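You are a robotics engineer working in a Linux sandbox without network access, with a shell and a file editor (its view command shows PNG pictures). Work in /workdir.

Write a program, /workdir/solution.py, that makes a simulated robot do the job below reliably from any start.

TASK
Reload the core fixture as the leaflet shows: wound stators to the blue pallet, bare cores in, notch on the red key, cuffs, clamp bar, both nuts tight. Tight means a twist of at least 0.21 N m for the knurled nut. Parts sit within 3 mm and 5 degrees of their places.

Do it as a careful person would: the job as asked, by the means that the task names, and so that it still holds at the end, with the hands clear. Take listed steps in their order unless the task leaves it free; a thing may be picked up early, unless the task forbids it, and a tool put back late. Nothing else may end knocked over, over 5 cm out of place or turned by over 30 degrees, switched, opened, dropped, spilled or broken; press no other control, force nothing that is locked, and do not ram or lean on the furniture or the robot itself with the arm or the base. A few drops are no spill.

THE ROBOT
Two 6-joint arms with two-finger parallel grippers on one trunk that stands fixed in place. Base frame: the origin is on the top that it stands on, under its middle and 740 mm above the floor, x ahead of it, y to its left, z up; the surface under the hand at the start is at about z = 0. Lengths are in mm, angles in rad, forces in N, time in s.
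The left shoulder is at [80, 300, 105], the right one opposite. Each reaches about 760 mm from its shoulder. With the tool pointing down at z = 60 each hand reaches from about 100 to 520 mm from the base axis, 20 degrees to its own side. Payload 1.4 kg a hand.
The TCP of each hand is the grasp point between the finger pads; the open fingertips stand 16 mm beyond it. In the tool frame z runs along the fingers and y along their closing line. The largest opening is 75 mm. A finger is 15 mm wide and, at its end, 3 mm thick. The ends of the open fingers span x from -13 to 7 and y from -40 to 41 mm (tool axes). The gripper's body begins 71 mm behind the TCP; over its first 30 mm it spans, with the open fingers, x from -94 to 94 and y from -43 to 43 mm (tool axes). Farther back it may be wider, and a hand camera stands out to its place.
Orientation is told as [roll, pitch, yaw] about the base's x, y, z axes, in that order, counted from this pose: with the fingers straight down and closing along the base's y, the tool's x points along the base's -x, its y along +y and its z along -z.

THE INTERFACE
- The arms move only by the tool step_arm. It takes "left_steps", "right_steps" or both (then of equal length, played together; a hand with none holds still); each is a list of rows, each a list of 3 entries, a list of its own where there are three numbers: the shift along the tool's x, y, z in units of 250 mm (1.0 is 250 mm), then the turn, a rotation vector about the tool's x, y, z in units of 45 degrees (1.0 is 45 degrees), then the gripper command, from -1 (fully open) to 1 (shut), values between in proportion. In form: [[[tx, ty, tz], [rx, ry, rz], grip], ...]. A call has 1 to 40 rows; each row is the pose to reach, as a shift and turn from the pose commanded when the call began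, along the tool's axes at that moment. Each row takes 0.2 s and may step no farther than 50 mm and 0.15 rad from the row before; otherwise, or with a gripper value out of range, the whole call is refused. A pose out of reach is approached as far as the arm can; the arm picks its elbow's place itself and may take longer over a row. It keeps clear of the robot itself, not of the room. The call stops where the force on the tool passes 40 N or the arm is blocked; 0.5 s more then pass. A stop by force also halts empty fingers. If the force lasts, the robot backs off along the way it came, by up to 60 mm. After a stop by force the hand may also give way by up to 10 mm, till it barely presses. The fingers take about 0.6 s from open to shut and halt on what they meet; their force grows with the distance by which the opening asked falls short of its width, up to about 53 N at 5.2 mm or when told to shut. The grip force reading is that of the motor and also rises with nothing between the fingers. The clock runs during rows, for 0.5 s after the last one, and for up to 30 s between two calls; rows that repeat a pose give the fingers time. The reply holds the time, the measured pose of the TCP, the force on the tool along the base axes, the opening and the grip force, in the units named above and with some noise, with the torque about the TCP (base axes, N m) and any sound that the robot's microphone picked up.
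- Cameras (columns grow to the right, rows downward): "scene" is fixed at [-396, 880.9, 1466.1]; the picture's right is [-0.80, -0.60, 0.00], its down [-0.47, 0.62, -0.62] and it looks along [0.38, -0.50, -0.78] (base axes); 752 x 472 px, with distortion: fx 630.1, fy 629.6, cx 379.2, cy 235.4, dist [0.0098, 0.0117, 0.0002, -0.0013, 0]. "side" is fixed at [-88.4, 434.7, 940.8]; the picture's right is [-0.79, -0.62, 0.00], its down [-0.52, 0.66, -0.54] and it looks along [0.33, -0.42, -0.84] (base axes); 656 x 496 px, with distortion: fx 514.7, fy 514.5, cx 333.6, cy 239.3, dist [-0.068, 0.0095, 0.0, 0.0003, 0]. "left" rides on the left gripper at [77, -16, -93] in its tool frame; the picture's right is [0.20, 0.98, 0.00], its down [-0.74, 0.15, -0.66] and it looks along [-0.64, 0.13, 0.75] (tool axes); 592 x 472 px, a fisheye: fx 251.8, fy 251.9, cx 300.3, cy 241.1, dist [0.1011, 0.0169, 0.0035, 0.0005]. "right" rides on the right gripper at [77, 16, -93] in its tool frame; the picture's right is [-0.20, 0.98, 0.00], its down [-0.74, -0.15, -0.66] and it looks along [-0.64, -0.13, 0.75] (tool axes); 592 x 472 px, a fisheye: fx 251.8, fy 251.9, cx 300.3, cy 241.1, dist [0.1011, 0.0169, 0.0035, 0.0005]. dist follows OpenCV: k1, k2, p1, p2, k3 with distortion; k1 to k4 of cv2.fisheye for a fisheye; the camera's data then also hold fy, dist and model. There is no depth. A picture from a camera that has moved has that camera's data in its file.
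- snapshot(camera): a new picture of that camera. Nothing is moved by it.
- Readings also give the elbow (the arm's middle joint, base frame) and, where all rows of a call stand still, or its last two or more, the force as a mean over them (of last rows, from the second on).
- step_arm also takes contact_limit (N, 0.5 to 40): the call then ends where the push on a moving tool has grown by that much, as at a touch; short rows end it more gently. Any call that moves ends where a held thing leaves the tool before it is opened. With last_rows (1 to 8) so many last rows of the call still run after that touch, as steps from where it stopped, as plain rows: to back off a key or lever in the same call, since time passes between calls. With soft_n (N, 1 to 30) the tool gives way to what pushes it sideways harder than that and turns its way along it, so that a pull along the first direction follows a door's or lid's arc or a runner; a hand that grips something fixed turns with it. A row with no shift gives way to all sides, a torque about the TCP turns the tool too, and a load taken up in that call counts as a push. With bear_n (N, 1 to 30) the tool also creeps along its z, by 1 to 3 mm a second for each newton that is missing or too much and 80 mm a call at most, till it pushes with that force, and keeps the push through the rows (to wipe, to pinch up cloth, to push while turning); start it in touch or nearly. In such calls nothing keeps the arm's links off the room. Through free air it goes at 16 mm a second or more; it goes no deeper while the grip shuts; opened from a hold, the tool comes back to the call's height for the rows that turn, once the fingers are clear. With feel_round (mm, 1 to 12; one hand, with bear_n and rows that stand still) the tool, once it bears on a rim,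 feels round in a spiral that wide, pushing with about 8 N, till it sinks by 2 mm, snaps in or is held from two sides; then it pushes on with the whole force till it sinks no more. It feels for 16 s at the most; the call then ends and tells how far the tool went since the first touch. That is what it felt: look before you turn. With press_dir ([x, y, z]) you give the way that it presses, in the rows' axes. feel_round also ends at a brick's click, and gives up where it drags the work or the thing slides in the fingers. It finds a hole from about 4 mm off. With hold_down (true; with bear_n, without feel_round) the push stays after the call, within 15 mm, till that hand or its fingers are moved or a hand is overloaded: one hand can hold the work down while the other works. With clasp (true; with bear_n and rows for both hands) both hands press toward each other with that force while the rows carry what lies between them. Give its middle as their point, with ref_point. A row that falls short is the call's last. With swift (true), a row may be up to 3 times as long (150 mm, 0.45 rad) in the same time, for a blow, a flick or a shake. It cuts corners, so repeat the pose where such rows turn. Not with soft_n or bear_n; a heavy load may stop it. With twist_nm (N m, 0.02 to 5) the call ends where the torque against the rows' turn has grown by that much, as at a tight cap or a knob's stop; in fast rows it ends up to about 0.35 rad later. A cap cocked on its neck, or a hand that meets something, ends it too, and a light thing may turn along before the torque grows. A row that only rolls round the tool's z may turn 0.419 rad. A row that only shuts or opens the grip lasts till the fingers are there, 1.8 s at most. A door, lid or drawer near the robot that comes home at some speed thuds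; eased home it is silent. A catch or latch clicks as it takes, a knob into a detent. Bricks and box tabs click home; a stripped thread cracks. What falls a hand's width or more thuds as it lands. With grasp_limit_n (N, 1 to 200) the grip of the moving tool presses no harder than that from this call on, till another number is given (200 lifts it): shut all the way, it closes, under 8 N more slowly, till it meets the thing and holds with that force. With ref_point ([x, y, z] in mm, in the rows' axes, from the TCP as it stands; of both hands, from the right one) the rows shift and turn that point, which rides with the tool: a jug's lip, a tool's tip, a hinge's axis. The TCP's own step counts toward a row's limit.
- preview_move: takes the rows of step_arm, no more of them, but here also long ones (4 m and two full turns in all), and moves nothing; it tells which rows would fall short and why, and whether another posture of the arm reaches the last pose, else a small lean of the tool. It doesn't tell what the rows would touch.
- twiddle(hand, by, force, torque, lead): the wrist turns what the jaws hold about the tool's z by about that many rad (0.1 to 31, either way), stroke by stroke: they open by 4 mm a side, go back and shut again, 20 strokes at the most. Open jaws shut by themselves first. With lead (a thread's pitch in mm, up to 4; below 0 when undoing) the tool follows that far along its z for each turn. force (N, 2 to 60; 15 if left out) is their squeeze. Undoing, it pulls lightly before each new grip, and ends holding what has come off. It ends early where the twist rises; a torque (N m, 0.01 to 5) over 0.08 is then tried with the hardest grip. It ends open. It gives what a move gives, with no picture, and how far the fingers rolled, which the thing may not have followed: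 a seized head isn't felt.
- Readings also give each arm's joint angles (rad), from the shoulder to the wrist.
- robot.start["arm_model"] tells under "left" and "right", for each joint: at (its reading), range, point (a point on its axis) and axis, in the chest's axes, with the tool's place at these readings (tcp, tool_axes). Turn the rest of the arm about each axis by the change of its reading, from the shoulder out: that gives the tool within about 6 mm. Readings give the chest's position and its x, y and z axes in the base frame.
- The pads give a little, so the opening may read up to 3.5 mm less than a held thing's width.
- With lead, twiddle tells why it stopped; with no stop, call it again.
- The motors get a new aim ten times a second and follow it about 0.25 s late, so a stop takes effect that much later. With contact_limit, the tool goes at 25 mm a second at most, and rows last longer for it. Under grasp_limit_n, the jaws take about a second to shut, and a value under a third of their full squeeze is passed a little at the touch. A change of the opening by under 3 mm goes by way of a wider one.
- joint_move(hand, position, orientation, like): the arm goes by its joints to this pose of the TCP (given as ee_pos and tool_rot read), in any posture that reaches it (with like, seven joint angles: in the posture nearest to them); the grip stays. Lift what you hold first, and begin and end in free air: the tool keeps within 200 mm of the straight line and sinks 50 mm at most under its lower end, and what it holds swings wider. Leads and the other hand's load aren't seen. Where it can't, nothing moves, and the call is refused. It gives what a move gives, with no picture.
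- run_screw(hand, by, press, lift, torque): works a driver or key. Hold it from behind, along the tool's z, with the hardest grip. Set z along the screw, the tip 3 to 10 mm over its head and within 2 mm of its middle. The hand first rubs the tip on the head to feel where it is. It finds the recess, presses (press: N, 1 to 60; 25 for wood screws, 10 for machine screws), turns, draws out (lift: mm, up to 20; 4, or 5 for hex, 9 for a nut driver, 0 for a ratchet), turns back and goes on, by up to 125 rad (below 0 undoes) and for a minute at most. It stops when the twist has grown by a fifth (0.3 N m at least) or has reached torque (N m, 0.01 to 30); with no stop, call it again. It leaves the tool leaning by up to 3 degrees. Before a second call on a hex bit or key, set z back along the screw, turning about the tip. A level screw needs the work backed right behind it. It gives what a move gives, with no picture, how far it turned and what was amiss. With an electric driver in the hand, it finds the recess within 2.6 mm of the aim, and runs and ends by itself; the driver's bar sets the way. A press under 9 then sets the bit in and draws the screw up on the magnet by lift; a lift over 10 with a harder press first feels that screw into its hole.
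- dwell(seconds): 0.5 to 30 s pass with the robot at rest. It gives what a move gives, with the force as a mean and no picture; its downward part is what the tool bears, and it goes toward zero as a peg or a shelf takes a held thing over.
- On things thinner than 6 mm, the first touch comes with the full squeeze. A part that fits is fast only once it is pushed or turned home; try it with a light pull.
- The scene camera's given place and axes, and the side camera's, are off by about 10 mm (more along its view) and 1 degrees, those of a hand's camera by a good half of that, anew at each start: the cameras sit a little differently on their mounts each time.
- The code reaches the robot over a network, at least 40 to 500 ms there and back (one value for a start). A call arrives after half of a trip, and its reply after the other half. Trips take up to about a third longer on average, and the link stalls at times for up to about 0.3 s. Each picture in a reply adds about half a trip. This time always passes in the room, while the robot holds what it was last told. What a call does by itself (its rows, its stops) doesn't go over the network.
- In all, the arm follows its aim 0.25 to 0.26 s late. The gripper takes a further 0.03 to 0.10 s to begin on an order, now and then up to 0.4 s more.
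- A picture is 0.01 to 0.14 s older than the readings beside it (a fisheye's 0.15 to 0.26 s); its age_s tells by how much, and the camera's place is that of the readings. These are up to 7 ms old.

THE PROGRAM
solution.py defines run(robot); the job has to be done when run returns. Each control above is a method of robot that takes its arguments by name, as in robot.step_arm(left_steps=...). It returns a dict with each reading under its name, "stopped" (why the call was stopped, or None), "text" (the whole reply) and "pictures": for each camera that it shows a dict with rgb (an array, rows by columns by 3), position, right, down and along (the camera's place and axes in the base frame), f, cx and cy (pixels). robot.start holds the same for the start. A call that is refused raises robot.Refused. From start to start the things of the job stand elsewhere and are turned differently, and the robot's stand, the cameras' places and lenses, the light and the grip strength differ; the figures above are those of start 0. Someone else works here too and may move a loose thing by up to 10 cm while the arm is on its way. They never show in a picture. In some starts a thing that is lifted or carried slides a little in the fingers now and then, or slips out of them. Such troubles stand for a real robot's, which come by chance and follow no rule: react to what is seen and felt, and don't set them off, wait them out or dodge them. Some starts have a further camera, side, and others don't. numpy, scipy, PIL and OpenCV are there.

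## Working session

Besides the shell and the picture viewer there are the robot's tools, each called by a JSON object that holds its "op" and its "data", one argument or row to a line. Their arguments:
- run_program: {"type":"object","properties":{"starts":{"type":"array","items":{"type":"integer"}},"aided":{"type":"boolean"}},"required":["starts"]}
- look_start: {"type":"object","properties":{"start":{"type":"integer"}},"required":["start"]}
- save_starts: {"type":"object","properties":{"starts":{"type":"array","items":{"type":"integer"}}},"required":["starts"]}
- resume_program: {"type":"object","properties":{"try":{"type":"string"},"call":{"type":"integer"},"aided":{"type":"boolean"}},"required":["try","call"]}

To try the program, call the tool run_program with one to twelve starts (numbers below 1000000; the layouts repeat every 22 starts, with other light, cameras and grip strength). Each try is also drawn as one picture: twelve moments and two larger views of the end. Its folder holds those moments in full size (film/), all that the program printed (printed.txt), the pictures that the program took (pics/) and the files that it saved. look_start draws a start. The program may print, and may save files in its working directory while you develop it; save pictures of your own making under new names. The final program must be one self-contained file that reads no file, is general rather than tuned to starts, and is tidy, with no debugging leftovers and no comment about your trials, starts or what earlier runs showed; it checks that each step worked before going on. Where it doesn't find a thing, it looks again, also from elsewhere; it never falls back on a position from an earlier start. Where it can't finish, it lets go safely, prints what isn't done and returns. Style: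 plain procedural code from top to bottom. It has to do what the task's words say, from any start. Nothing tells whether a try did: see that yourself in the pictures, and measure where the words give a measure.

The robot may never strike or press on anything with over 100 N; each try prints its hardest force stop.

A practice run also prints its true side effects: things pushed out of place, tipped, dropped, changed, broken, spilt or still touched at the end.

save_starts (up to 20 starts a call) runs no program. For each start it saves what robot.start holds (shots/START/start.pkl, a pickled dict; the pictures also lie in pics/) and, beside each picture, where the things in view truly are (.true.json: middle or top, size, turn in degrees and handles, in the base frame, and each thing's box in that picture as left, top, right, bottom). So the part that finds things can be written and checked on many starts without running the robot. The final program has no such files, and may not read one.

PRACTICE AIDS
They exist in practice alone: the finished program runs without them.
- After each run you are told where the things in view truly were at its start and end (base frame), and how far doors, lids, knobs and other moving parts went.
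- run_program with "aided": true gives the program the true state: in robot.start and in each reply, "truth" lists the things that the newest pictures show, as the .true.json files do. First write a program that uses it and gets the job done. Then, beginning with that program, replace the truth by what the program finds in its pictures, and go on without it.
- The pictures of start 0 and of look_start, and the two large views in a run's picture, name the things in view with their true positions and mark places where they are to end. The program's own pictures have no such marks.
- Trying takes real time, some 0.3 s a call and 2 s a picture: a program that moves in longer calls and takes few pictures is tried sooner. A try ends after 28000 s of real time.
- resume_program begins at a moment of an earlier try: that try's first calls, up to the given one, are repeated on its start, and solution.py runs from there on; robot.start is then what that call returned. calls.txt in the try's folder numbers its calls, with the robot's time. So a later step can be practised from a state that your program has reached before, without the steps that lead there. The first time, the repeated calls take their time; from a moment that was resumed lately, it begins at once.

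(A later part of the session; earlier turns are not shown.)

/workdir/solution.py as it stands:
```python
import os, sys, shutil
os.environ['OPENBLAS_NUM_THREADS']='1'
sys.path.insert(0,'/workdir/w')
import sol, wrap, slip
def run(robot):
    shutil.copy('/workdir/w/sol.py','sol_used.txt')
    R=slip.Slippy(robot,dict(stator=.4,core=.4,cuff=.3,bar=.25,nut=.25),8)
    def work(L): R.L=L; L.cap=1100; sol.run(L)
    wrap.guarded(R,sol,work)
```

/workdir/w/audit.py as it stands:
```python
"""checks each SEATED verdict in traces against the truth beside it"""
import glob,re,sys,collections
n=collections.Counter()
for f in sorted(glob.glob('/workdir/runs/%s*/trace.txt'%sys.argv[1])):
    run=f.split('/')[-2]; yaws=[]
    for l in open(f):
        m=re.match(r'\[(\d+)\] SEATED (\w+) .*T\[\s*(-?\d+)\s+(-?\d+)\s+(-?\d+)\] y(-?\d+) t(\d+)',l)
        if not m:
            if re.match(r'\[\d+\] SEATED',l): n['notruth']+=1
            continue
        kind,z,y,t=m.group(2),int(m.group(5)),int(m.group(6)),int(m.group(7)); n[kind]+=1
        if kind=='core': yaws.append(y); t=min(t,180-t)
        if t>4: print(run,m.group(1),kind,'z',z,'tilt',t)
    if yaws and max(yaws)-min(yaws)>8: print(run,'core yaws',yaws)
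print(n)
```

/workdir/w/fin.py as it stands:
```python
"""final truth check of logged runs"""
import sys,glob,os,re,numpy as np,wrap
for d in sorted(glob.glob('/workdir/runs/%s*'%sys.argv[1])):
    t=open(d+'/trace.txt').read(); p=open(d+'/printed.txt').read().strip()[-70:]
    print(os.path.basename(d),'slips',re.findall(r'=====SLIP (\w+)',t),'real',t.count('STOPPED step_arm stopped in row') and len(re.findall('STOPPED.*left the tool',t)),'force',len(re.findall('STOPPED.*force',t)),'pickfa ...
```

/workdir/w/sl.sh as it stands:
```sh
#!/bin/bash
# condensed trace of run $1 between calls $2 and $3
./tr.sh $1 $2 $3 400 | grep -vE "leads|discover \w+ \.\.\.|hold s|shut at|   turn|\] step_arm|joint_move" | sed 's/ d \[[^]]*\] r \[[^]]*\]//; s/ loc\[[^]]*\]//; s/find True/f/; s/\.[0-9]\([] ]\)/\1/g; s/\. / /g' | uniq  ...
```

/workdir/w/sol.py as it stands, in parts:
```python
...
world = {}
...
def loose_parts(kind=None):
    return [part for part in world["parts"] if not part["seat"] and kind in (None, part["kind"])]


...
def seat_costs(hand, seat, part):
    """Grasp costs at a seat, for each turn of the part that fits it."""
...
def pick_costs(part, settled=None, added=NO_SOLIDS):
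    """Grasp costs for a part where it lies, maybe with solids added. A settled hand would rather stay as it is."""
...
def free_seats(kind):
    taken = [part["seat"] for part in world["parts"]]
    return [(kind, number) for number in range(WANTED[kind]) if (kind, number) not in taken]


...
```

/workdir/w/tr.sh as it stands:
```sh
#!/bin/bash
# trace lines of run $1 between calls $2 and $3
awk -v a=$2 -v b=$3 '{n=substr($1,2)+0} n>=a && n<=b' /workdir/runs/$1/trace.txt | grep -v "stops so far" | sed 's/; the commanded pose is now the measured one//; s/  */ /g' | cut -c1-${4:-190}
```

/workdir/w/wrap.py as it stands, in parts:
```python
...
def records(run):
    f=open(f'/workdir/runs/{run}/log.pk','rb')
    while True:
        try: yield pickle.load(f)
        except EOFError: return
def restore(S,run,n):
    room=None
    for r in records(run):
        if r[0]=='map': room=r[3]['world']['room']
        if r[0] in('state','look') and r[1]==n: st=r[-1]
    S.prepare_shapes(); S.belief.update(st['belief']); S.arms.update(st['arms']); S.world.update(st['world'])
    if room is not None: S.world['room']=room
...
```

{"op": "run_program", "data": {
  "starts": [386,387,388,389,390,391,392,393,394,395],
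  "aided": true
}}

```text
start 386: the program ran to its end; ended at 2055 s after 812 calls; force stops 0; side effects: none; picture: runs/035_start386/film.png
truly, at the start (base frame, mm): small wound stator middle [247.0, 123.0, 36.0], turned -16.0 degrees; small bare core middle [130.0, 6.0, 13.0], turned -54.0 degrees; nylon cuff middle [332.0, 56.0, 9.0], turned -90.0 degrees; small wound stator middle [305.0, 1.0, 31.0], turned 98.0 degrees; small bare core middle [322.0, 204.0, 17.0], turned -170.0 degrees; nylon cuff middle [135.0, -141.0, 9.0], turned -109.0 degrees; small wound stator middle [403.0, -304.0, 25.0], turned -161.0 degrees; small bare core middle [474.0, 152.0, 13.0], turned 11.0 degrees; nylon cuff middle [320.0, -85.0, 9.0], turned 105.0 degrees; small wound stator middle [308.0, -172.0, 30.0], turned 94.0 degrees; small bare core middle [58.0, 107.0, 13.0], turned -17.0 degrees; nylon cuff middle [446.0, -367.0, 9.0], turned 147.0 degrees; clamp bar middle [426.0, -73.0, 16.0], turned -98.0 degrees; knurled nut middle [185.0, -212.0, 9.0], turned -165.0 degrees; knurled nut middle [314.0, -243.0, 9.0], turned -89.0 degrees; grey core tray middle [298.0, 198.0, 7.0], turned -88.0 degrees
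truly, at the end (base frame, mm): small wound stator middle [241.0, -394.0, 35.0], turned -42.0 degrees; small bare core middle [245.0, -122.0, 43.0], turned -90.0 degrees; nylon cuff middle [245.0, 46.0, 57.0], turned 164.0 degrees; small wound stator middle [241.0, -316.0, 35.0], turned 85.0 degrees; small bare core middle [245.0, -206.0, 43.0], turned -91.0 degrees; nylon cuff middle [245.0, -206.0, 58.0], turned -84.0 degrees; small wound stator middle [319.0, -316.0, 35.0], turned 175.0 degrees; small bare core middle [245.0, -38.0, 43.0], turned -90.0 degrees; nylon cuff middle [245.0, -38.0, 57.0], turned 166.0 degrees; small wound stator middle [319.0, -394.0, 35.0], turned 66.0 degrees; small bare core middle [245.0, 46.0, 43.0], turned -90.0 degrees; nylon cuff middle [245.0, -122.0, 58.0], turned 62.0 degrees; clamp bar middle [245.0, -79.0, 82.0], turned -90.0 degrees; knurled nut middle [245.0, 4.0, 83.0], turned -6.0 degrees; knurled nut middle [314.0, -243.0, 9.0], turned -89.0 degrees; blue pole middle [239.0, 473.0, 25.0], turned 180.0 degrees
Not done: both nuts tight.

start 387: the program ran to its end; ended at 1677 s after 665 calls; force stops 0; side effects: none; picture: runs/035_start387/film.png
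truly, at the start (base frame, mm): small wound stator middle [148.0, 4.0, 25.0], turned 25.0 degrees; small bare core middle [106.0, 173.0, 13.0], turned -103.0 degrees; nylon cuff middle [356.0, 52.0, 9.0], turned -97.0 degrees; small wound stator middle [314.0, -38.0, 31.0], turned -66.0 degrees; small bare core middle [160.0, 294.0, 13.0], turned 87.0 degrees; nylon cuff middle [361.0, -41.0, 13.0], turned -101.0 degrees; small wound stator middle [397.0, -336.0, 25.0], turned 138.0 degrees; small bare core middle [429.0, 195.0, 17.0], turned 37.0 degrees; nylon cuff middle [351.0, -135.0, 9.0], turned 127.0 degrees; small wound stator middle [311.0, -215.0, 30.0], turned -99.0 degrees; small bare core middle [335.0, 242.0, 17.0], turned -105.0 degrees; nylon cuff middle [115.0, -142.0, 9.0], turned -146.0 degrees; clamp bar middle [452.0, -100.0, 16.0], turned -82.0 degrees; knurled nut middle [481.0, -331.0, 9.0], turned 38.0 degrees; knurled nut middle [443.0, -439.0, 9.0], turned 87.0 degrees; grey core tray middle [375.0, 194.0, 7.0], turned -95.0 degrees
truly, at the end (base frame, mm): small wound stator middle [319.0, -316.0, 35.0], turned -39.0 degrees; small bare core middle [245.0, -206.0, 43.0], turned -90.0 degrees; nylon cuff middle [245.0, 46.0, 57.0], turned -35.0 degrees; small wound stator middle [240.0, -316.0, 35.0], turned -48.0 degrees; small bare core middle [245.0, -38.0, 43.0], turned -90.0 degrees; nylon cuff middle [245.0, -38.0, 57.0], turned -164.0 degrees; small wound stator middle [319.0, -393.0, 35.0], turned -52.0 degrees; small bare core middle [245.0, -122.0, 43.0], turned -90.0 degrees; nylon cuff middle [245.0, -122.0, 57.0], turned -140.0 degrees; small wound stator middle [241.0, -394.0, 35.0], turned -149.0 degrees; small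 bare core middle [245.0, 46.0, 43.0], turned -90.0 degrees; nylon cuff middle [245.0, -206.0, 57.0], turned 115.0 degrees; clamp bar middle [245.0, -79.0, 82.0], turned -90.0 degrees; knurled nut middle [245.0, 4.0, 83.0], turned -161.0 degrees; knurled nut middle [245.0, -164.0, 83.0], turned 141.0 degrees; blue pole middle [239.0, 473.0, 25.0], turned 180.0 degrees
The fixture is reloaded.

start 388: the program ran to its end; ended at 2598 s after 992 calls; force stops 0; side effects: none; picture: runs/035_start388/film.png
truly, at the start (base frame, mm): small wound stator middle [316.0, -145.0, 32.0], turned 75.0 degrees; small bare core middle [441.0, 26.0, 13.0], turned 114.0 degrees; nylon cuff middle [166.0, -183.0, 9.0], turned -82.0 degrees; small wound stator middle [145.0, 18.0, 25.0], turned 80.0 degrees; small bare core middle [339.0, 215.0, 13.0], turned 117.0 degrees; nylon cuff middle [320.0, -185.0, 13.0], turned -92.0 degrees; small wound stator middle [280.0, -370.0, 38.0], turned -147.0 degrees; small bare core middle [105.0, 114.0, 13.0], turned 74.0 degrees; nylon cuff middle [320.0, -68.0, 9.0], turned 49.0 degrees; small wound stator middle [486.0, -493.0, 33.0], turned 164.0 degrees; small bare core middle [244.0, 47.0, 17.0], turned 153.0 degrees; nylon cuff middle [170.0, -259.0, 9.0], turned -89.0 degrees; clamp bar middle [447.0, -209.0, 16.0], turned -92.0 degrees; knurled nut middle [347.0, -351.0, 9.0], turned -56.0 degrees; knurled nut middle [509.0, -461.0, 9.0], turned -112.0 degrees; mandrel nut middle [390.0, 345.0, 12.0], turned -90.0 degrees
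truly, at the end (base frame, mm): small wound stator middle [319.0, -494.0, 35.0], turned -45.0 degrees; small bare core middle [245.0, -306.0, 43.0], turned -90.0 degrees; nylon cuff middle [245.0, -138.0, 57.0], turned -36.0 degrees; small wound stator middle [242.0, -494.0, 35.0], turned 162.0 degrees; small bare core middle [245.0, -54.0, 43.0], turned -90.0 degrees; nylon cuff middle [245.0, -222.0, 57.0], turned 58.0 degrees; small wound stator middle [319.0, -416.0, 35.0], turned -166.0 degrees; small bare core middle [245.0, -138.0, 43.0], turned -90.0 degrees; nylon cuff middle [245.0, -55.0, 57.0], turned 111.0 degrees; small wound stator middle [241.0, -416.0, 35.0], turned -46.0 degrees; small bare core middle [245.0, -222.0, 43.0], turned -90.0 degrees; nylon cuff middle [245.0, -307.0, 57.0], turned -124.0 degrees; clamp bar middle [245.0, -179.0, 82.0], turned -90.0 degrees; knurled nut middle [245.0, -96.0, 83.0], turned 17.0 degrees; knurled nut middle [245.0, -264.0, 83.0], turned -165.0 degrees; red pole middle [239.0, 497.0, 25.0], turned 180.0 degrees
The fixture is reloaded.

start 389: the program ran to its end; ended at 1853 s after 753 calls; force stops 0; side effects: none; picture: runs/035_start389/film.png
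truly, at the start (base frame, mm): small wound stator middle [340.0, 81.0, 25.0], turned 2.0 degrees; small bare core middle [325.0, 289.0, 17.0], turned -67.0 degrees; nylon cuff middle [334.0, 190.0, 9.0], turned -96.0 degrees; small wound stator middle [382.0, -260.0, 33.0], turned 95.0 degrees; small bare core middle [331.0, 519.0, 13.0], turned -10.0 degrees; nylon cuff middle [359.0, 144.0, 9.0], turned 174.0 degrees; small wound stator middle [128.0, 159.0, 28.0], turned -149.0 degrees; small bare core middle [230.0, 390.0, 17.0], turned 171.0 degrees; nylon cuff middle [144.0, 82.0, 9.0], turned 155.0 degrees; small wound stator middle [320.0, -77.0, 31.0], turned 83.0 degrees; small bare core middle [492.0, 306.0, 13.0], turned -85.0 degrees; nylon cuff middle [361.0, -91.0, 13.0], turned -137.0 degrees; clamp bar middle [430.0, 70.0, 16.0], turned -90.0 degrees; knurled nut middle [485.0, 143.0, 9.0], turned 75.0 degrees; knurled nut middle [408.0, -235.0, 11.0], turned 175.0 degrees; grey core tray middle [283.0, 335.0, 7.0], turned -92.0 degrees
truly, at the end (base frame, mm): small wound stator middle [320.0, -244.0, 35.0], turned 5.0 degrees; small bare core middle [325.0, 289.0, 17.0], turned -67.0 degrees; nylon cuff middle [334.0, 190.0, 9.0], turned -96.0 degrees; small wound stator middle [223.0, -520.0, 28.0], turned -87.0 degrees; small bare core middle [331.0, 519.0, 13.0], turned -10.0 degrees; nylon cuff middle [359.0, 144.0, 9.0], turned 174.0 degrees; small wound stator middle [241.0, -166.0, 35.0], turned 153.0 degrees; small bare core middle [230.0, 390.0, 17.0], turned 171.0 degrees; nylon cuff middle [144.0, 82.0, 9.0], turned 155.0 degrees; small wound stator middle [319.0, -166.0, 35.0], turned -86.0 degrees; small bare core middle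 [492.0, 306.0, 13.0], turned -85.0 degrees; nylon cuff middle [366.0, -92.0, 9.0], turned -139.0 degrees; clamp bar middle [430.0, 70.0, 16.0], turned -90.0 degrees; knurled nut middle [485.0, 143.0, 9.0], turned 75.0 degrees; knurled nut middle [410.0, -229.0, 9.0], turned 176.0 degrees; blue pole middle [239.0, 623.0, 25.0], turned 180.0 degrees
Not done: wound stators onto the pallet; bare cores into the fixture; cuffs onto the cores; clamp bar onto the studs; both nuts tight.

start 390: the program ran to its end; ended at 1214 s after 454 calls; force stops 0; side effects: none; picture: runs/035_start390/film.png
truly, at the start (base frame, mm): small wound stator middle [165.0, 231.0, 25.0], turned 100.0 degrees; small bare core middle [292.0, 247.0, 17.0], turned -61.0 degrees; nylon cuff middle [472.0, 266.0, 9.0], turned -49.0 degrees; small wound stator middle [147.0, -77.0, 32.0], turned 20.0 degrees; small bare core middle [468.0, 364.0, 13.0], turned 4.0 degrees; nylon cuff middle [106.0, 140.0, 9.0], turned -21.0 degrees; small wound stator middle [357.0, -337.0, 42.0], turned 80.0 degrees; small bare core middle [103.0, 41.0, 13.0], turned 12.0 degrees; nylon cuff middle [329.0, -59.0, 9.0], turned 95.0 degrees; small wound stator middle [330.0, 95.0, 25.0], turned 93.0 degrees; small bare core middle [255.0, 468.0, 13.0], turned -162.0 degrees; nylon cuff middle [320.0, -141.0, 9.0], turned -37.0 degrees; clamp bar middle [430.0, 20.0, 16.0], turned -90.0 degrees; knurled nut middle [377.0, -345.0, 9.0], turned -172.0 degrees; knurled nut middle [181.0, -56.0, 9.0], turned -105.0 degrees; grey core tray middle [287.0, 300.0, 7.0], turned -90.0 degrees
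truly, at the end (base frame, mm): small wound stator middle [319.0, -216.0, 35.0], turned -132.0 degrees; small bare core middle [245.0, 62.0, 43.0], turned -89.0 degrees; nylon cuff middle [472.0, 266.0, 9.0], turned -49.0 degrees; small wound stator middle [241.0, -216.0, 35.0], turned -62.0 degrees; small bare core middle [245.0, -22.0, 43.0], turned -90.0 degrees; nylon cuff middle [106.0, 140.0, 9.0], turned -21.0 degrees; small wound stator middle [319.0, -293.0, 35.0], turned -9.0 degrees; small bare core middle [245.0, -106.0, 47.0], turned -58.0 degrees; nylon cuff middle [329.0, -59.0, 9.0], turned 95.0 degrees; small wound stator middle [241.0, -294.0, 35.0], turned 40.0 degrees; small bare core middle [245.0, 146.0, 43.0], turned -89.0 degrees; nylon cuff middle [380.0, -143.0, 9.0], turned -70.0 degrees; clamp bar middle [431.0, 23.0, 16.0], turned -90.0 degrees; knurled nut middle [377.0, -345.0, 9.0], turned -172.0 degrees; knurled nut middle [181.0, -56.0, 9.0], turned -105.0 degrees; blue pole middle [239.0, 573.0, 25.0], turned 180.0 degrees
Not done: bare cores into the fixture; cuffs onto the cores; clamp bar onto the studs; both nuts tight.

start 391: the program ran to its end; ended at 1743 s after 562 calls; force stops 0; side effects: none; picture: runs/035_start391/film.png
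truly, at the start (base frame, mm): small wound stator middle [246.0, 241.0, 33.0], turned 73.0 degrees; small bare core middle [340.0, 314.0, 17.0], turned -119.0 degrees; nylon cuff middle [431.0, 343.0, 9.0], turned -113.0 degrees; small wound stator middle [306.0, 15.0, 31.0], turned -104.0 degrees; small bare core middle [291.0, 462.0, 13.0], turned 107.0 degrees; nylon cuff middle [316.0, 101.0, 9.0], turned -53.0 degrees; small wound stator middle [349.0, -24.0, 25.0], turned 69.0 degrees; small bare core middle [97.0, 167.0, 13.0], turned -156.0 degrees; nylon cuff middle [173.0, -142.0, 9.0], turned 130.0 degrees; small wound stator middle [161.0, 1.0, 25.0], turned -93.0 degrees; small bare core middle [197.0, 441.0, 13.0], turned -58.0 degrees; nylon cuff middle [310.0, -84.0, 10.0], turned 49.0 degrees; clamp bar middle [453.0, 69.0, 16.0], turned -96.0 degrees; knurled nut middle [412.0, -131.0, 9.0], turned -37.0 degrees; knurled nut middle [385.0, -288.0, 9.0], turned 156.0 degrees; grey core tray middle [287.0, 300.0, 7.0], turned -90.0 degrees
truly, at the end (base frame, mm): small wound stator middle [241.0, -216.0, 35.0], turned -76.0 degrees; small bare core middle [245.0, 146.0, 43.0], turned -91.0 degrees; nylon cuff middle [244.0, -22.0, 57.0], turned 117.0 degrees; small wound stator middle [319.0, -215.0, 35.0], turned -142.0 degrees; small bare core middle [245.0, -106.0, 43.0], turned -90.0 degrees; nylon cuff middle [245.0, 62.0, 57.0], turned -146.0 degrees; small wound stator middle [320.0, -294.0, 35.0], turned -166.0 degrees; small bare core middle [245.0, -22.0, 43.0], turned -89.0 degrees; nylon cuff middle [245.0, 146.0, 57.0], turned -159.0 degrees; small wound stator middle [242.0, -294.0, 35.0], turned 161.0 degrees; small bare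 core middle [245.0, 62.0, 43.0], turned -90.0 degrees; nylon cuff middle [245.0, -106.0, 57.0], turned 27.0 degrees; clamp bar middle [245.0, 19.0, 82.0], turned -90.0 degrees; knurled nut middle [245.0, 104.0, 83.0], turned -162.0 degrees; knurled nut middle [245.0, -64.0, 83.0], turned -49.0 degrees; blue pole middle [239.0, 573.0, 25.0], turned 180.0 degrees
The fixture is reloaded.

start 392: the program ran to its end; ended at 1947 s after 794 calls; force stops 0; side effects: none; picture: runs/035_start392/film.png
truly, at the start (base frame, mm): small wound stator middle [330.0, -143.0, 25.0], turned 125.0 degrees; small bare core middle [331.0, 156.0, 17.0], turned -65.0 degrees; nylon cuff middle [497.0, 128.0, 9.0], turned -73.0 degrees; small wound stator middle [447.0, -283.0, 25.0], turned 179.0 degrees; small bare core middle [355.0, 54.0, 13.0], turned 88.0 degrees; nylon cuff middle [364.0, -29.0, 9.0], turned -85.0 degrees; small wound stator middle [354.0, -24.0, 42.0], turned 83.0 degrees; small bare core middle [113.0, 76.0, 13.0], turned -21.0 degrees; nylon cuff middle [377.0, -441.0, 9.0], turned -158.0 degrees; small wound stator middle [182.0, -235.0, 30.0], turned -99.0 degrees; small bare core middle [297.0, 354.0, 13.0], turned -119.0 degrees; nylon cuff middle [348.0, -197.0, 9.0], turned -78.0 degrees; clamp bar middle [430.0, -80.0, 16.0], turned -90.0 degrees; knurled nut middle [172.0, -59.0, 9.0], turned 40.0 degrees; knurled nut middle [377.0, -297.0, 9.0], turned 165.0 degrees; mandrel nut middle [390.0, 445.0, 12.0], turned -90.0 degrees
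truly, at the end (base frame, mm): small wound stator middle [241.0, -316.0, 35.0], turned 157.0 degrees; small bare core middle [245.0, -38.0, 43.0], turned 90.0 degrees; nylon cuff middle [244.0, 46.0, 57.0], turned 95.0 degrees; small wound stator middle [319.0, -315.0, 35.0], turned 106.0 degrees; small bare core middle [245.0, 46.0, 43.0], turned -90.0 degrees; nylon cuff middle [245.0, -38.0, 57.0], turned -19.0 degrees; small wound stator middle [319.0, -394.0, 35.0], turned -23.0 degrees; small bare core middle [245.0, -206.0, 43.0], turned -90.0 degrees; nylon cuff middle [245.0, -122.0, 57.0], turned -136.0 degrees; small wound stator middle [241.0, -394.0, 35.0], turned -133.0 degrees; small bare core middle [245.0, -122.0, 43.0], turned -90.0 degrees; nylon cuff middle [245.0, -206.0, 57.0], turned -121.0 degrees; clamp bar middle [245.0, -79.0, 82.0], turned -90.0 degrees; knurled nut middle [245.0, 4.0, 83.0], turned 7.0 degrees; knurled nut middle [245.0, -164.0, 83.0], turned -102.0 degrees; blue pole middle [239.0, 473.0, 25.0], turned 180.0 degrees
The fixture is reloaded.

start 393: the program ran to its end; ended at 1040 s after 481 calls; force stops 0; side effects: fx wound on the floor; picture: runs/035_start393/film.png
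truly, at the start (base frame, mm): small wound stator middle [310.0, 128.0, 30.0], turned 129.0 degrees; small bare core middle [98.0, 492.0, 13.0], turned 18.0 degrees; nylon cuff middle [144.0, 190.0, 9.0], turned 160.0 degrees; small wound stator middle [161.0, 94.0, 25.0], turned -78.0 degrees; small bare core middle [498.0, 435.0, 13.0], turned 26.0 degrees; nylon cuff middle [381.0, -87.0, 9.0], turned -92.0 degrees; small wound stator middle [446.0, -102.0, 25.0], turned -164.0 degrees; small bare core middle [177.0, 341.0, 13.0], turned 38.0 degrees; nylon cuff middle [342.0, 59.0, 9.0], turned -107.0 degrees; small wound stator middle [302.0, -46.0, 31.0], turned 138.0 degrees; small bare core middle [203.0, 572.0, 13.0], turned 92.0 degrees; nylon cuff middle [143.0, -8.0, 9.0], turned 58.0 degrees; clamp bar middle [454.0, 155.0, 16.0], turned -79.0 degrees; knurled nut middle [480.0, -219.0, 9.0], turned 14.0 degrees; knurled nut middle [376.0, -225.0, 9.0], turned 177.0 degrees; grey core tray middle [295.0, 390.0, 7.0], turned -91.0 degrees
truly, at the end (base frame, mm): small wound stator middle [241.0, -116.0, 35.0], turned 156.0 degrees; small bare core middle [98.0, 492.0, 13.0], turned 18.0 degrees; nylon cuff middle [144.0, 190.0, 9.0], turned 160.0 degrees; small wound stator middle [241.0, -194.0, 35.0], turned -143.0 degrees; small bare core middle [498.0, 435.0, 13.0], turned 26.0 degrees; nylon cuff middle [381.0, -87.0, 9.0], turned -92.0 degrees; small wound stator middle [319.0, -194.0, 35.0], turned -151.0 degrees; small bare core middle [177.0, 341.0, 13.0], turned 38.0 degrees; nylon cuff middle [342.0, 59.0, 9.0], turned -107.0 degrees; small wound stator middle [747.0, -619.0, -712.0], turned -5.0 degrees; small bare core middle [203.0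, 572.0, 13.0], turned 92.0 degrees; nylon cuff middle [143.0, -8.0, 9.0], turned 58.0 degrees; clamp bar middle [454.0, 155.0, 16.0], turned -79.0 degrees; knurled nut middle [537.0, -189.0, 14.0], turned -67.0 degrees; knurled nut middle [376.0, -225.0, 9.0], turned 176.0 degrees; grey core tray middle [295.0, 390.0, 7.0], turned -91.0 degrees
Not done: wound stators onto the pallet; bare cores into the fixture; cuffs onto the cores; clamp bar onto the studs; both nuts tight.

start 394: the program ran to its end; ended at 473 s after 210 calls; force stops 0; side effects: fx wound on the floor; picture: runs/035_start394/film.png
truly, at the start (base frame, mm): small wound stator middle [308.0, 161.0, 29.0], turned -82.0 degrees; small bare core middle [170.0, 49.0, 13.0], turned -89.0 degrees; nylon cuff middle [349.0, 28.0, 9.0], turned -122.0 degrees; small wound stator middle [319.0, 82.0, 28.0], turned 52.0 degrees; small bare core middle [431.0, 259.0, 13.0], turned -161.0 degrees; nylon cuff middle [435.0, 152.0, 9.0], turned 1.0 degrees; small wound stator middle [356.0, -81.0, 25.0], turned -173.0 degrees; small bare core middle [144.0, 155.0, 13.0], turned -173.0 degrees; nylon cuff middle [83.0, -123.0, 9.0], turned -112.0 degrees; small wound stator middle [328.0, -246.0, 25.0], turned -127.0 degrees; small bare core middle [308.0, 236.0, 17.0], turned 88.0 degrees; nylon cuff middle [545.0, -242.0, 9.0], turned -117.0 degrees; clamp bar middle [446.0, -67.0, 16.0], turned -89.0 degrees; knurled nut middle [316.0, -115.0, 9.0], turned -23.0 degrees; knurled nut middle [405.0, -342.0, 9.0], turned 163.0 degrees; mandrel nut middle [390.0, 445.0, 12.0], turned -90.0 degrees
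truly, at the end (base frame, mm): small wound stator middle [241.0, -316.0, 35.0], turned -118.0 degrees; small bare core middle [170.0, 49.0, 13.0], turned -89.0 degrees; nylon cuff middle [349.0, 28.0, 9.0], turned -122.0 degrees; small wound stator middle [-2063.0, -4538.0, -712.0], turned -95.0 degrees; small bare core middle [431.0, 259.0, 13.0], turned -161.0 degrees; nylon cuff middle [435.0, 152.0, 9.0], turned 1.0 degrees; small wound stator middle [241.0, -394.0, 35.0], turned -11.0 degrees; small bare core middle [144.0, 155.0, 13.0], turned -173.0 degrees; nylon cuff middle [83.0, -123.0, 9.0], turned -112.0 degrees; small wound stator middle [319.0, -316.0, 35.0], turned -124.0 degrees; small bare core middle [309.0, 237.0, 17.0], turned 89.0 degrees; nylon cuff middle [545.0, -242.0, 9.0], turned -117.0 degrees; clamp bar middle [446.0, -67.0, 16.0], turned -89.0 degrees; knurled nut middle [316.0, -115.0, 9.0], turned -23.0 degrees; knurled nut middle [405.0, -342.0, 9.0], turned 163.0 degrees; yellow pole middle [239.0, 535.0, 25.0], turned 180.0 degrees
Not done: wound stators onto the pallet; bare cores into the fixture; cuffs onto the cores; clamp bar onto the studs; both nuts tight.

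start 395: the program ran to its end; ended at 2044 s after 811 calls; force stops 0; side effects: none; picture: runs/035_start395/film.png
truly, at the start (base frame, mm): small wound stator middle [321.0, -347.0, 25.0], turned -136.0 degrees; small bare core middle [526.0, 127.0, 13.0], turned -55.0 degrees; nylon cuff middle [123.0, -123.0, 9.0], turned 170.0 degrees; small wound stator middle [437.0, 84.0, 25.0], turned 76.0 degrees; small bare core middle [327.0, -53.0, 13.0], turned 120.0 degrees; nylon cuff middle [342.0, -135.0, 9.0], turned -85.0 degrees; small wound stator middle [154.0, -25.0, 25.0], turned -172.0 degrees; small bare core middle [246.0, 92.0, 17.0], turned -80.0 degrees; nylon cuff middle [342.0, -223.0, 9.0], turned 119.0 degrees; small wound stator middle [402.0, -496.0, 25.0], turned 138.0 degrees; small bare core middle [68.0, 147.0, 13.0], turned 32.0 degrees; nylon cuff middle [372.0, -266.0, 9.0], turned -77.0 degrees; clamp bar middle [426.0, -136.0, 16.0], turned -90.0 degrees; knurled nut middle [185.0, -332.0, 9.0], turned 38.0 degrees; knurled nut middle [416.0, -417.0, 9.0], turned -156.0 degrees; mandrel nut middle [390.0, 345.0, 12.0], turned -90.0 degrees
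truly, at the end (base frame, mm): small wound stator middle [241.0, -416.0, 35.0], turned 59.0 degrees; small bare core middle [245.0, -54.0, 43.0], turned -90.0 degrees; nylon cuff middle [245.0, -54.0, 57.0], turned -179.0 degrees; small wound stator middle [318.0, -416.0, 35.0], turned -4.0 degrees; small bare core middle [245.0, -222.0, 43.0], turned -90.0 degrees; nylon cuff middle [245.0, -138.0, 57.0], turned -39.0 degrees; small wound stator middle [241.0, -495.0, 35.0], turned 128.0 degrees; small bare core middle [245.0, -138.0, 43.0], turned -90.0 degrees; nylon cuff middle [245.0, -222.0, 57.0], turned 134.0 degrees; small wound stator middle [319.0, -494.0, 35.0], turned -177.0 degrees; small bare core middle [245.0, -306.0, 43.0], turned 90.0 degrees; nylon cuff middle [245.0, -306.0, 57.0], turned -7.0 degrees; clamp bar middle [245.0, -179.0, 82.0], turned 90.0 degrees; knurled nut middle [245.0, -96.0, 83.0], turned 67.0 degrees; knurled nut middle [245.0, -264.0, 83.0], turned 21.0 degrees; red pole middle [239.0, 497.0, 25.0], turned -180.0 degrees
The fixture is reloaded.
```

```bash
cd /workdir; cp w/final_024.py solution.py; cd w; python fin.py 035; python audit.py 035; grep -h LEADS_UP ../runs/035*/trace.txt | awk '{print $3}' | sort | uniq -c
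```

```text
035_start386 slips ['stator', 'core', 'core', 'core', 'cuff', 'cuff', 'cuff', 'cuff'] real 0 force 0 pickfail 0 notseated 0 | [812] end 2172s real 273s cpu | Not done: both nuts tight.
035_start387 slips ['stator', 'core', 'cuff', 'cuff', 'cuff'] real 0 force 0 pickfail 0 notseated 0 | [665] end 1854s real 128s cpu | The fixture is reloaded.
035_start388 slips ['stator', 'stator', 'core', 'core', 'cuff', 'cuff', 'cuff', 'cuff'] real 0 force 0 pickfail 1 notseated 0 | [992] end 2597s real 200s cpu | The fixture is reloaded.
035_start389 slips ['stator', 'stator', 'stator'] real 0 force 0 pickfail 2 notseated 0 | [753] end 1868s real 151s cpu | ture; cuffs onto the cores; clamp bar onto the studs; both nuts tight.
035_start390 slips ['stator', 'core', 'core', 'core', 'core'] real 2 force 0 pickfail 3 notseated 0 | [454] end 1384s real 235s cpu | ture; cuffs onto the cores; clamp bar onto the studs; both nuts tight.
035_start391 slips ['stator', 'stator', 'stator', 'stator', 'stator', 'nut'] real 0 force 0 pickfail 0 notseated 0 | [562] end 1761s real 114s cpu | The fixture is reloaded.
035_start392 slips ['stator', 'stator', 'stator', 'core', 'core', 'core', 'cuff', 'cuff'] real 1 force 0 pickfail 4 notseated 0 | [794] end 2117s real 189s cpu | The fixture is reloaded.
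035_start393 slips ['stator', 'stator'] real 0 force 0 pickfail 0 notseated 0 | [481] end 1146s real 93s cpu | ture; cuffs onto the cores; clamp bar onto the studs; both nuts tight.
035_start394 slips ['stator', 'stator', 'stator'] real 0 force 0 pickfail 0 notseated 0 | [210] end 578s real 53s cpu | ture; cuffs onto the cores; clamp bar onto the studs; both nuts tight.
035_start395 slips ['stator', 'stator', 'stator', 'core', 'stator', 'stator', 'stator', 'core'] real 0 force 0 pickfail 1 notseated 0 | [811] end 2186s real 223s cpu | The fixture is reloaded.
035_start389 254 stator z 35 tilt 180
035_start392 core yaws [-90, -89, -90, 90, -89, -91, 90, -90]
035_start395 core yaws [-89, -89, -91, 91, -89, -89, -91, 91]
Counter({'stator': 110, 'core': 47, 'cuff': 40, 'nut': 11, 'bar': 7})
      1 False
     37 True
```

```bash
cd /workdir/w; ./sl.sh 035_start386 690 812 140 | tail -60; head -c 900 ../runs/035_start386/trace.txt | tail -c 700
```

```text
[750] plan nut [ 313 -240 9] t0 y157 right cinf seat ('nut', 0) th3 
[750] MAKE_ROOM
[753] examine 1 [ 313 -240 9] t0 y157 s0.86 T[ 314 -243 9] y-89 t0
[755] examine 2 [ 313 -240 9] t0 y157 s0.77 T[ 314 -243 9] y-89 t0
[757] examine 3 [ 313 -240 9] t0 y157 s0.77 T[ 314 -243 9] y-89 t0
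[757] INSPECTED nut True
[757] plan nut [ 313 -240 9] t0 y157 right cinf seat ('nut', 0) th3 
[757] SEARCH_NEAR
[760] discover nut [ 313 -240 9] t0 y168 s0.53 T[ 314 -243 9] y-89 t0
[762] examine 1 [ 313 -240 7] t1 y168 s0.89 T[ 314 -243 9] y-89 t0
[764] examine 2 [ 313 -240 9] t0 y168 s0.80 T[ 314 -243 9] y-89 t0
[766] examine 3 [ 313 -240 8] t0 y168 s0.82 T[ 314 -243 9] y-89 t0
[766] INSPECTED nut True
[766] plan nut [ 313 -240 8] t0 y168 right cinf seat ('nut', 0) th3 
[766] MAKE_ROOM
[766] plan nut [ 313 -240 8] t0 y168 right cinf seat ('nut', 0) th3 
[766] MAKE_ROOM
[769] examine 1 [ 313 -240 9 ] t0 y168 s0.89 T[ 314 -243 9] y-89 t0
[771] examine 2 [ 313 -240 9] t0 y168 s0.77 T[ 314 -243 9] y-89 t0
[773] examine 3 [ 313 -240 9] t0 y168 s0.77 T[ 314 -243 9] y-89 t0
[773] INSPECTED nut True
[773] plan nut [ 313 -240 9] t0 y168 right cinf seat ('nut', 0) th3 
[773] MAKE_ROOM
[773] plan nut [ 313 -240 9] t0 y168 right cinf seat ('nut', 0) th3 
[773] MAKE_ROOM
[776] examine 1 [ 313 -240 9] t0 y168 s0.90 T[ 314 -243 9] y-89 t0
[778] examine 2 [ 313 -240 9 ] t0 y168 s0.79 T[ 314 -243 9] y-89 t0
[780] examine 3 [ 313 -240 9] t0 y168 s0.79 T[ 314 -243 9] y-89 t0
[780] INSPECTED nut True
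[780] plan nut [ 313 -240 9] t0 y168 right cinf seat ('nut', 0) th3 
[780] MAKE_ROOM
[783] examine 1 [ 313 -240 9] t0 y168 s0.85 T[ 314 -243 9] y-89 t0
[785] examine 2 [ 313 -240 9] t0 y168 s0.78 T[ 314 -243 9] y-89 t0
[787] examine 3 [ 313 -240 8] t1 y168 s0.76 T[ 314 -243 9] y-89 t0
[787] INSPECTED nut True
[787] plan nut [ 313 -240 8] t1 y168 right cinf seat ('nut', 0) th3 
[787] SEARCH_NEAR
[790] discover nut [ 313 -240 9] t0 y-98 s0.37 T[ 314 -243 9] y-89 t0
[792] examine 1 [ 313 -240 7] t1 y-98 s0.91 T[ 314 -243 9] y-89 t0
[794] examine 2 [ 313 -240 9] t0 y-98 s0.80 T[ 314 -243 9] y-89 t0
[796] examine 3 [ 313 -240 8] t0 y-98 s0.80 T[ 314 -243 9] y-89 t0
[796] INSPECTED nut True
[796] plan nut [ 313 -240 8] t0 y-98 right cinf seat ('nut', 0) th3 
[796] MAKE_ROOM
[796] plan nut [ 313 -240 8] t0 y-98 right cinf seat ('nut', 0) th3 
[796] MAKE_ROOM
[799] examine 1 [ 313 -240 9] t0 y-98 s0.90 T[ 314 -243 9] y-89 t0
[801] examine 2 [ 313 -240 9] t0 y-98 s0.79 T[ 314 -243 9] y-89 t0
[803] examine 3 [ 313 -240 9] t0 y-98 s0.80 T[ 314 -243 9] y-89 t0
[803] INSPECTED nut True
[803] plan nut [ 313 -240 9] t0 y-98 right cinf seat ('nut', 0) th3 
[803] MAKE_ROOM
[803] plan nut [ 313 -240 9] t0 y-98 right cinf seat ('nut', 0) th3 
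[803] MAKE_ROOM
[806] examine 1 [ 313 -240 9] t0 y-98 s0.88 T[ 314 -243 9] y-89 t0
[808] examine 2 [ 313 -240 8] t0 y-98 s0.77 T[ 314 -243 9] y-89 t0
[810] examine 3 [ 313 -240 8] t0 y-98 s0.80 T[ 314 -243 9] y-89 t0
[810] INSPECTED nut True
[810] plan nut [ 313 -240 8] t0 y-98 right cinf seat ('nut', 0) th3 
[812] end 2172s real 273s cpu
01.  12.]0.63; core[461. 160.  13.]0.53; cuff[315. -82.   8.]0.81; cuff[ 449. -361.    9.]0.81; cuff[ 131. -144.    8.]0.77; cuff[322.  59.   9.]0.74; bar[421. -68.  -0.]0.90; nut[ 184. -214.    9.]0.79; nut[ 314. -241.    9.]0.74
[40] plan stator [235.9 124.1  34.7] t20 y95 right c4 seat ('stator', 2) th0.4 
[40] plan stator [235.9 124.1  34.7] t20 y95 right c4 seat ('stator', 2) th0.4 
[42]    leads 0.33
[42]  find True s0.77 d [ 0.2 -0.4  0.7] r [-1.8  1.3 -0.5] t21 loc[150. 100.   0.] T[247 123  36] y-16 t21
[42] plan stator [236.1 123.7  35.3] t21 y95 right c-1 seat ('stator', 2) th0.5 
[49]  shut at [-1.9 -2.4 -2.9]
[50]  width 55.8
[53]  hold s0.72 d [-3.  -0.2 -2.6] r [-0.6 -1.8  0.3
```

View /workdir/runs/035_start386/film.png

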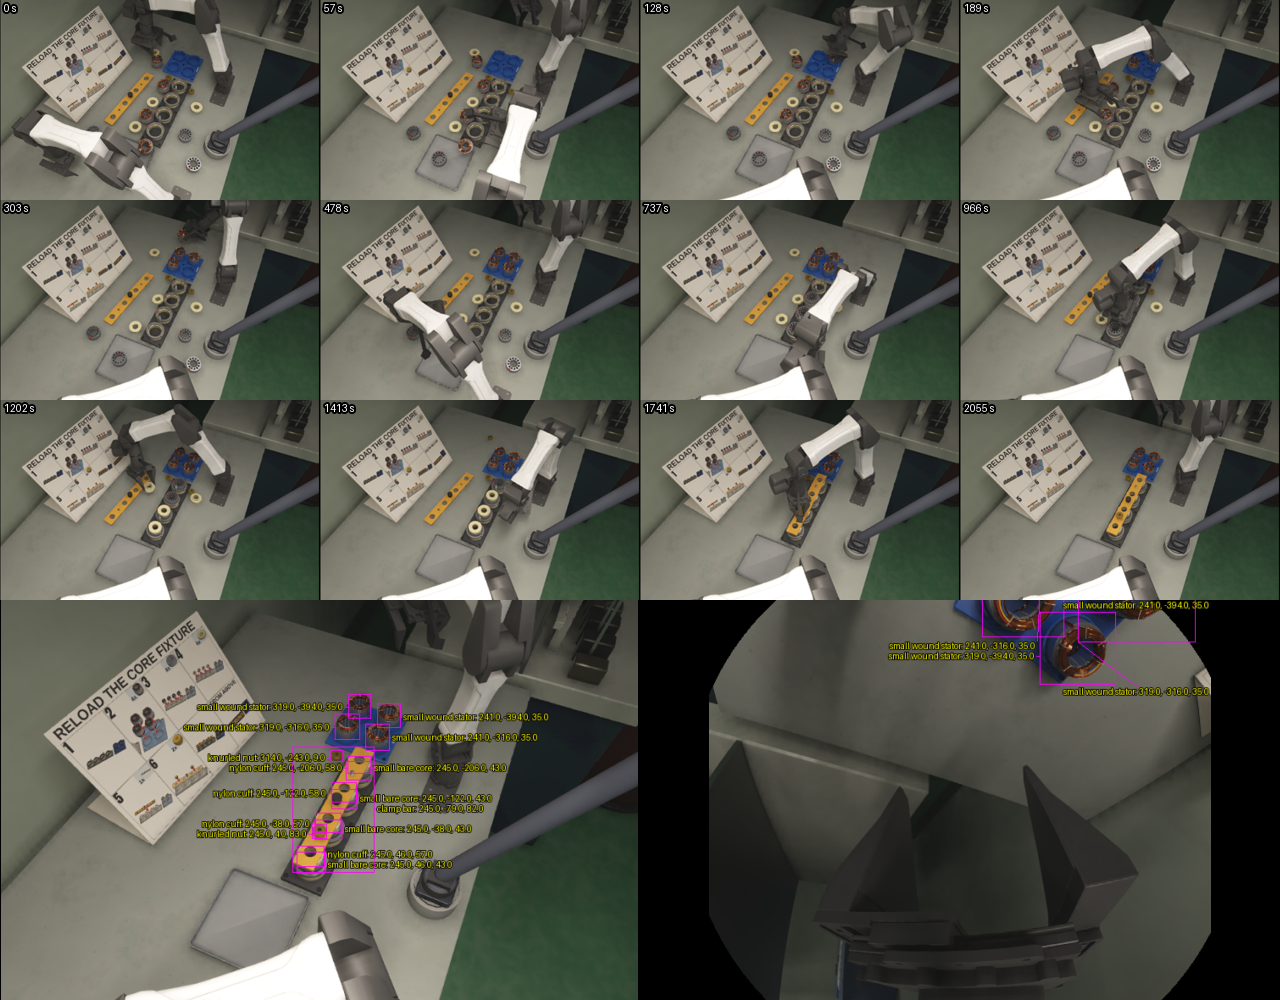

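```bash
cd /workdir/w; grep -n "plan nut" ../runs/035_start386/trace.txt | head -8 | cut -c1-150; for r in 029_start364 023_start298 026_start342; do grep "plan nut" ../runs/$r/trace.txt 2>/dev/null| cut -c1-140; done; cat > r386.py <<'E'
import sol as S, wrap, numpy as np, sys
np.set_printoptions(precision=1,suppress=True,linewidth=200)
ns=[(r[1],r[2]) for r in wrap.records('035_start386') if r[0]=='state']; print(ns[-25:])
n=[a for a,b in ns if b=='nut'][2]
wrap.restore(S,'035_start386',n)
p=S.loose_parts('nut')[0]; seat=S.free_seats('nut')[0]
picks=S.pick_costs(p)
for h in S.HANDS:
    c=picks[h]; print(h,'pick',c.min(),np.unravel_index(c.argmin(),c.shape),'vertical',c[:,31].min(),'seat',S.seat_costs(h,seat,p).min())
print([ (q['kind'],q['pose'][0]) for q in S.world['parts']])
print(S.world['fixed'][:,:8])
E
python r386.py
```

```text
371:[544] plan nut [ 184. -214.    9.] t0 y-0 right c22 seat None th0.4 [ 430. -500.    9.] t0 y70
373:[546] plan nut [ 183.9 -214.2    9.2] t0 y-0 right c17 seat None th0.4 [ 430. -500.    9.] t0 y70
422:[634] plan nut [ 425.2 -502.2    9.2] t0 y70 right c1 seat ('nut', 1) th0.0 
423:[634] plan nut [ 425.2 -502.2    9.2] t0 y70 right c1 seat ('nut', 1) th0.0 
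425:[636] plan nut [ 425.7 -501.8    9.3] t0 y70 right c-4 seat ('nut', 1) th0.0 
461:[703] plan nut [ 313.9 -240.8    9.2] t0 y137 right cinf seat ('nut', 0) th3.1 
463:[703] plan nut [ 313.9 -240.8    9.2] t0 y137 right cinf seat ('nut', 0) th3.1 
464:[703] plan nut [ 313.9 -240.8    9.2] t0 y137 right cinf seat ('nut', 0) th3.1 
[233] plan nut [ 314.6 -240.6    9.5] t0 y-98 right c6 seat ('nut', 0) th0.0 
[235] plan nut [ 313.6 -239.9    9.1] t0 y-98 right c1 seat ('nut', 0) th0.0 
[297] plan nut [ 184.6 -214.     9. ] t0 y-90 right c25 seat None th0.5 [140. 150.   9.] t0 y-80
[299] plan nut [ 184.1 -213.7    9.3] t0 y-90 right c19 seat None th0.5 [140. 150.   9.] t0 y-80
[311] plan nut [141.2 150.6   9.4] t0 y-80 left c1 seat ('nut', 1) th0.0 
[314] plan nut [140.5 150.    9.4] t0 y-80 left c-4 seat ('nut', 1) th0.0 
[(469, 'cuff'), (482, 'cuff'), (517, 'cuff'), (530, 'cuff'), (544, 'cuff'), (557, 'cuff'), (574, 'cuff'), (612, 'bar'), (634, 'nut'), (703, 'nut'), (703, 'nut'), (710, 'nut'), (717, 'nut'), (736, 'nut'), (736, 'nut'), (743, 'nut'), (750, 'nut'), (766, 'nut'), (766, 'nut'), (773, 'nut'), (780, 'nut'), (796, 'nut'), (796, 'nut'), (803, 'nut'), (812, 'end')]
right pick 5.690785412881708 (np.int64(22), np.int64(30)) vertical 5.748494308448568 seat inf
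left pick 8.866205170155336 (np.int64(11), np.int64(23)) vertical inf seat inf
[('stator', array([ 244.7, -393.6,   34.2])), ('stator', array([ 320.3, -313.2,   34.2])), ('core', array([ 240.4, -121.6,   42.3])), ('core', array([237.9, -37.6,  42.3])), ('cuff', array([237.9, -37.6,  56.8])), ('bar', array([239.2, -79.6,  66. ])), ('nut', array([236.6,   4.3,  83. ])), ('nut', array([ 313.9, -240.8,    9.2])), ('stator', array([ 322.7, -391.2,   34.2])), ('stator', array([ 242.4, -315.6,   34.2])), ('core', array([235.3,  46.3,  42.3])), ('core', array([ 243. , -205.6,   42.3])), ('cuff', array([235.3,  46.3,  56.8])), ('cuff', array([ 243. , -205.6,   56.8])), ('cuff', array([ 240.4, -121.6,   56.8]))]
[[   0.     0.    37.5    0.     0.    37.5   58.     0. ]
 [   0.     0.   102.5    0.     0.    27.5   36.     0. ]
 [   0.     0.   515.     0.     0.   385.    22.     0. ]
 [  60.  -300.    75.     0.     0.    75.    42.     0. ]
 [  60.  -300.     3.    37.   101.     3.     0.     0. ]
 [  60.   300.    75.     0.     0.    75.    42.     0. ]
 [  60.   300.     3.    37.   101.     3.     0.     0. ]
 [ 672.7  -70.1  102.8   65.   212.   150.     0.     0. ]
 [ 285.7  199.     2.2   87.5   87.5    2.2    0.     0. ]
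 [ 200.5  192.2    7.     2.    87.5    7.     0.     0. ]
 [ 292.5  113.8    7.    87.5    2.     7.     0.     0. ]
 [ 370.9  205.8    7.     2.    87.5    7.     0.     0. ]
 [ 278.9  284.2    7.    87.5    2.     7.     0.     0. ]]
```

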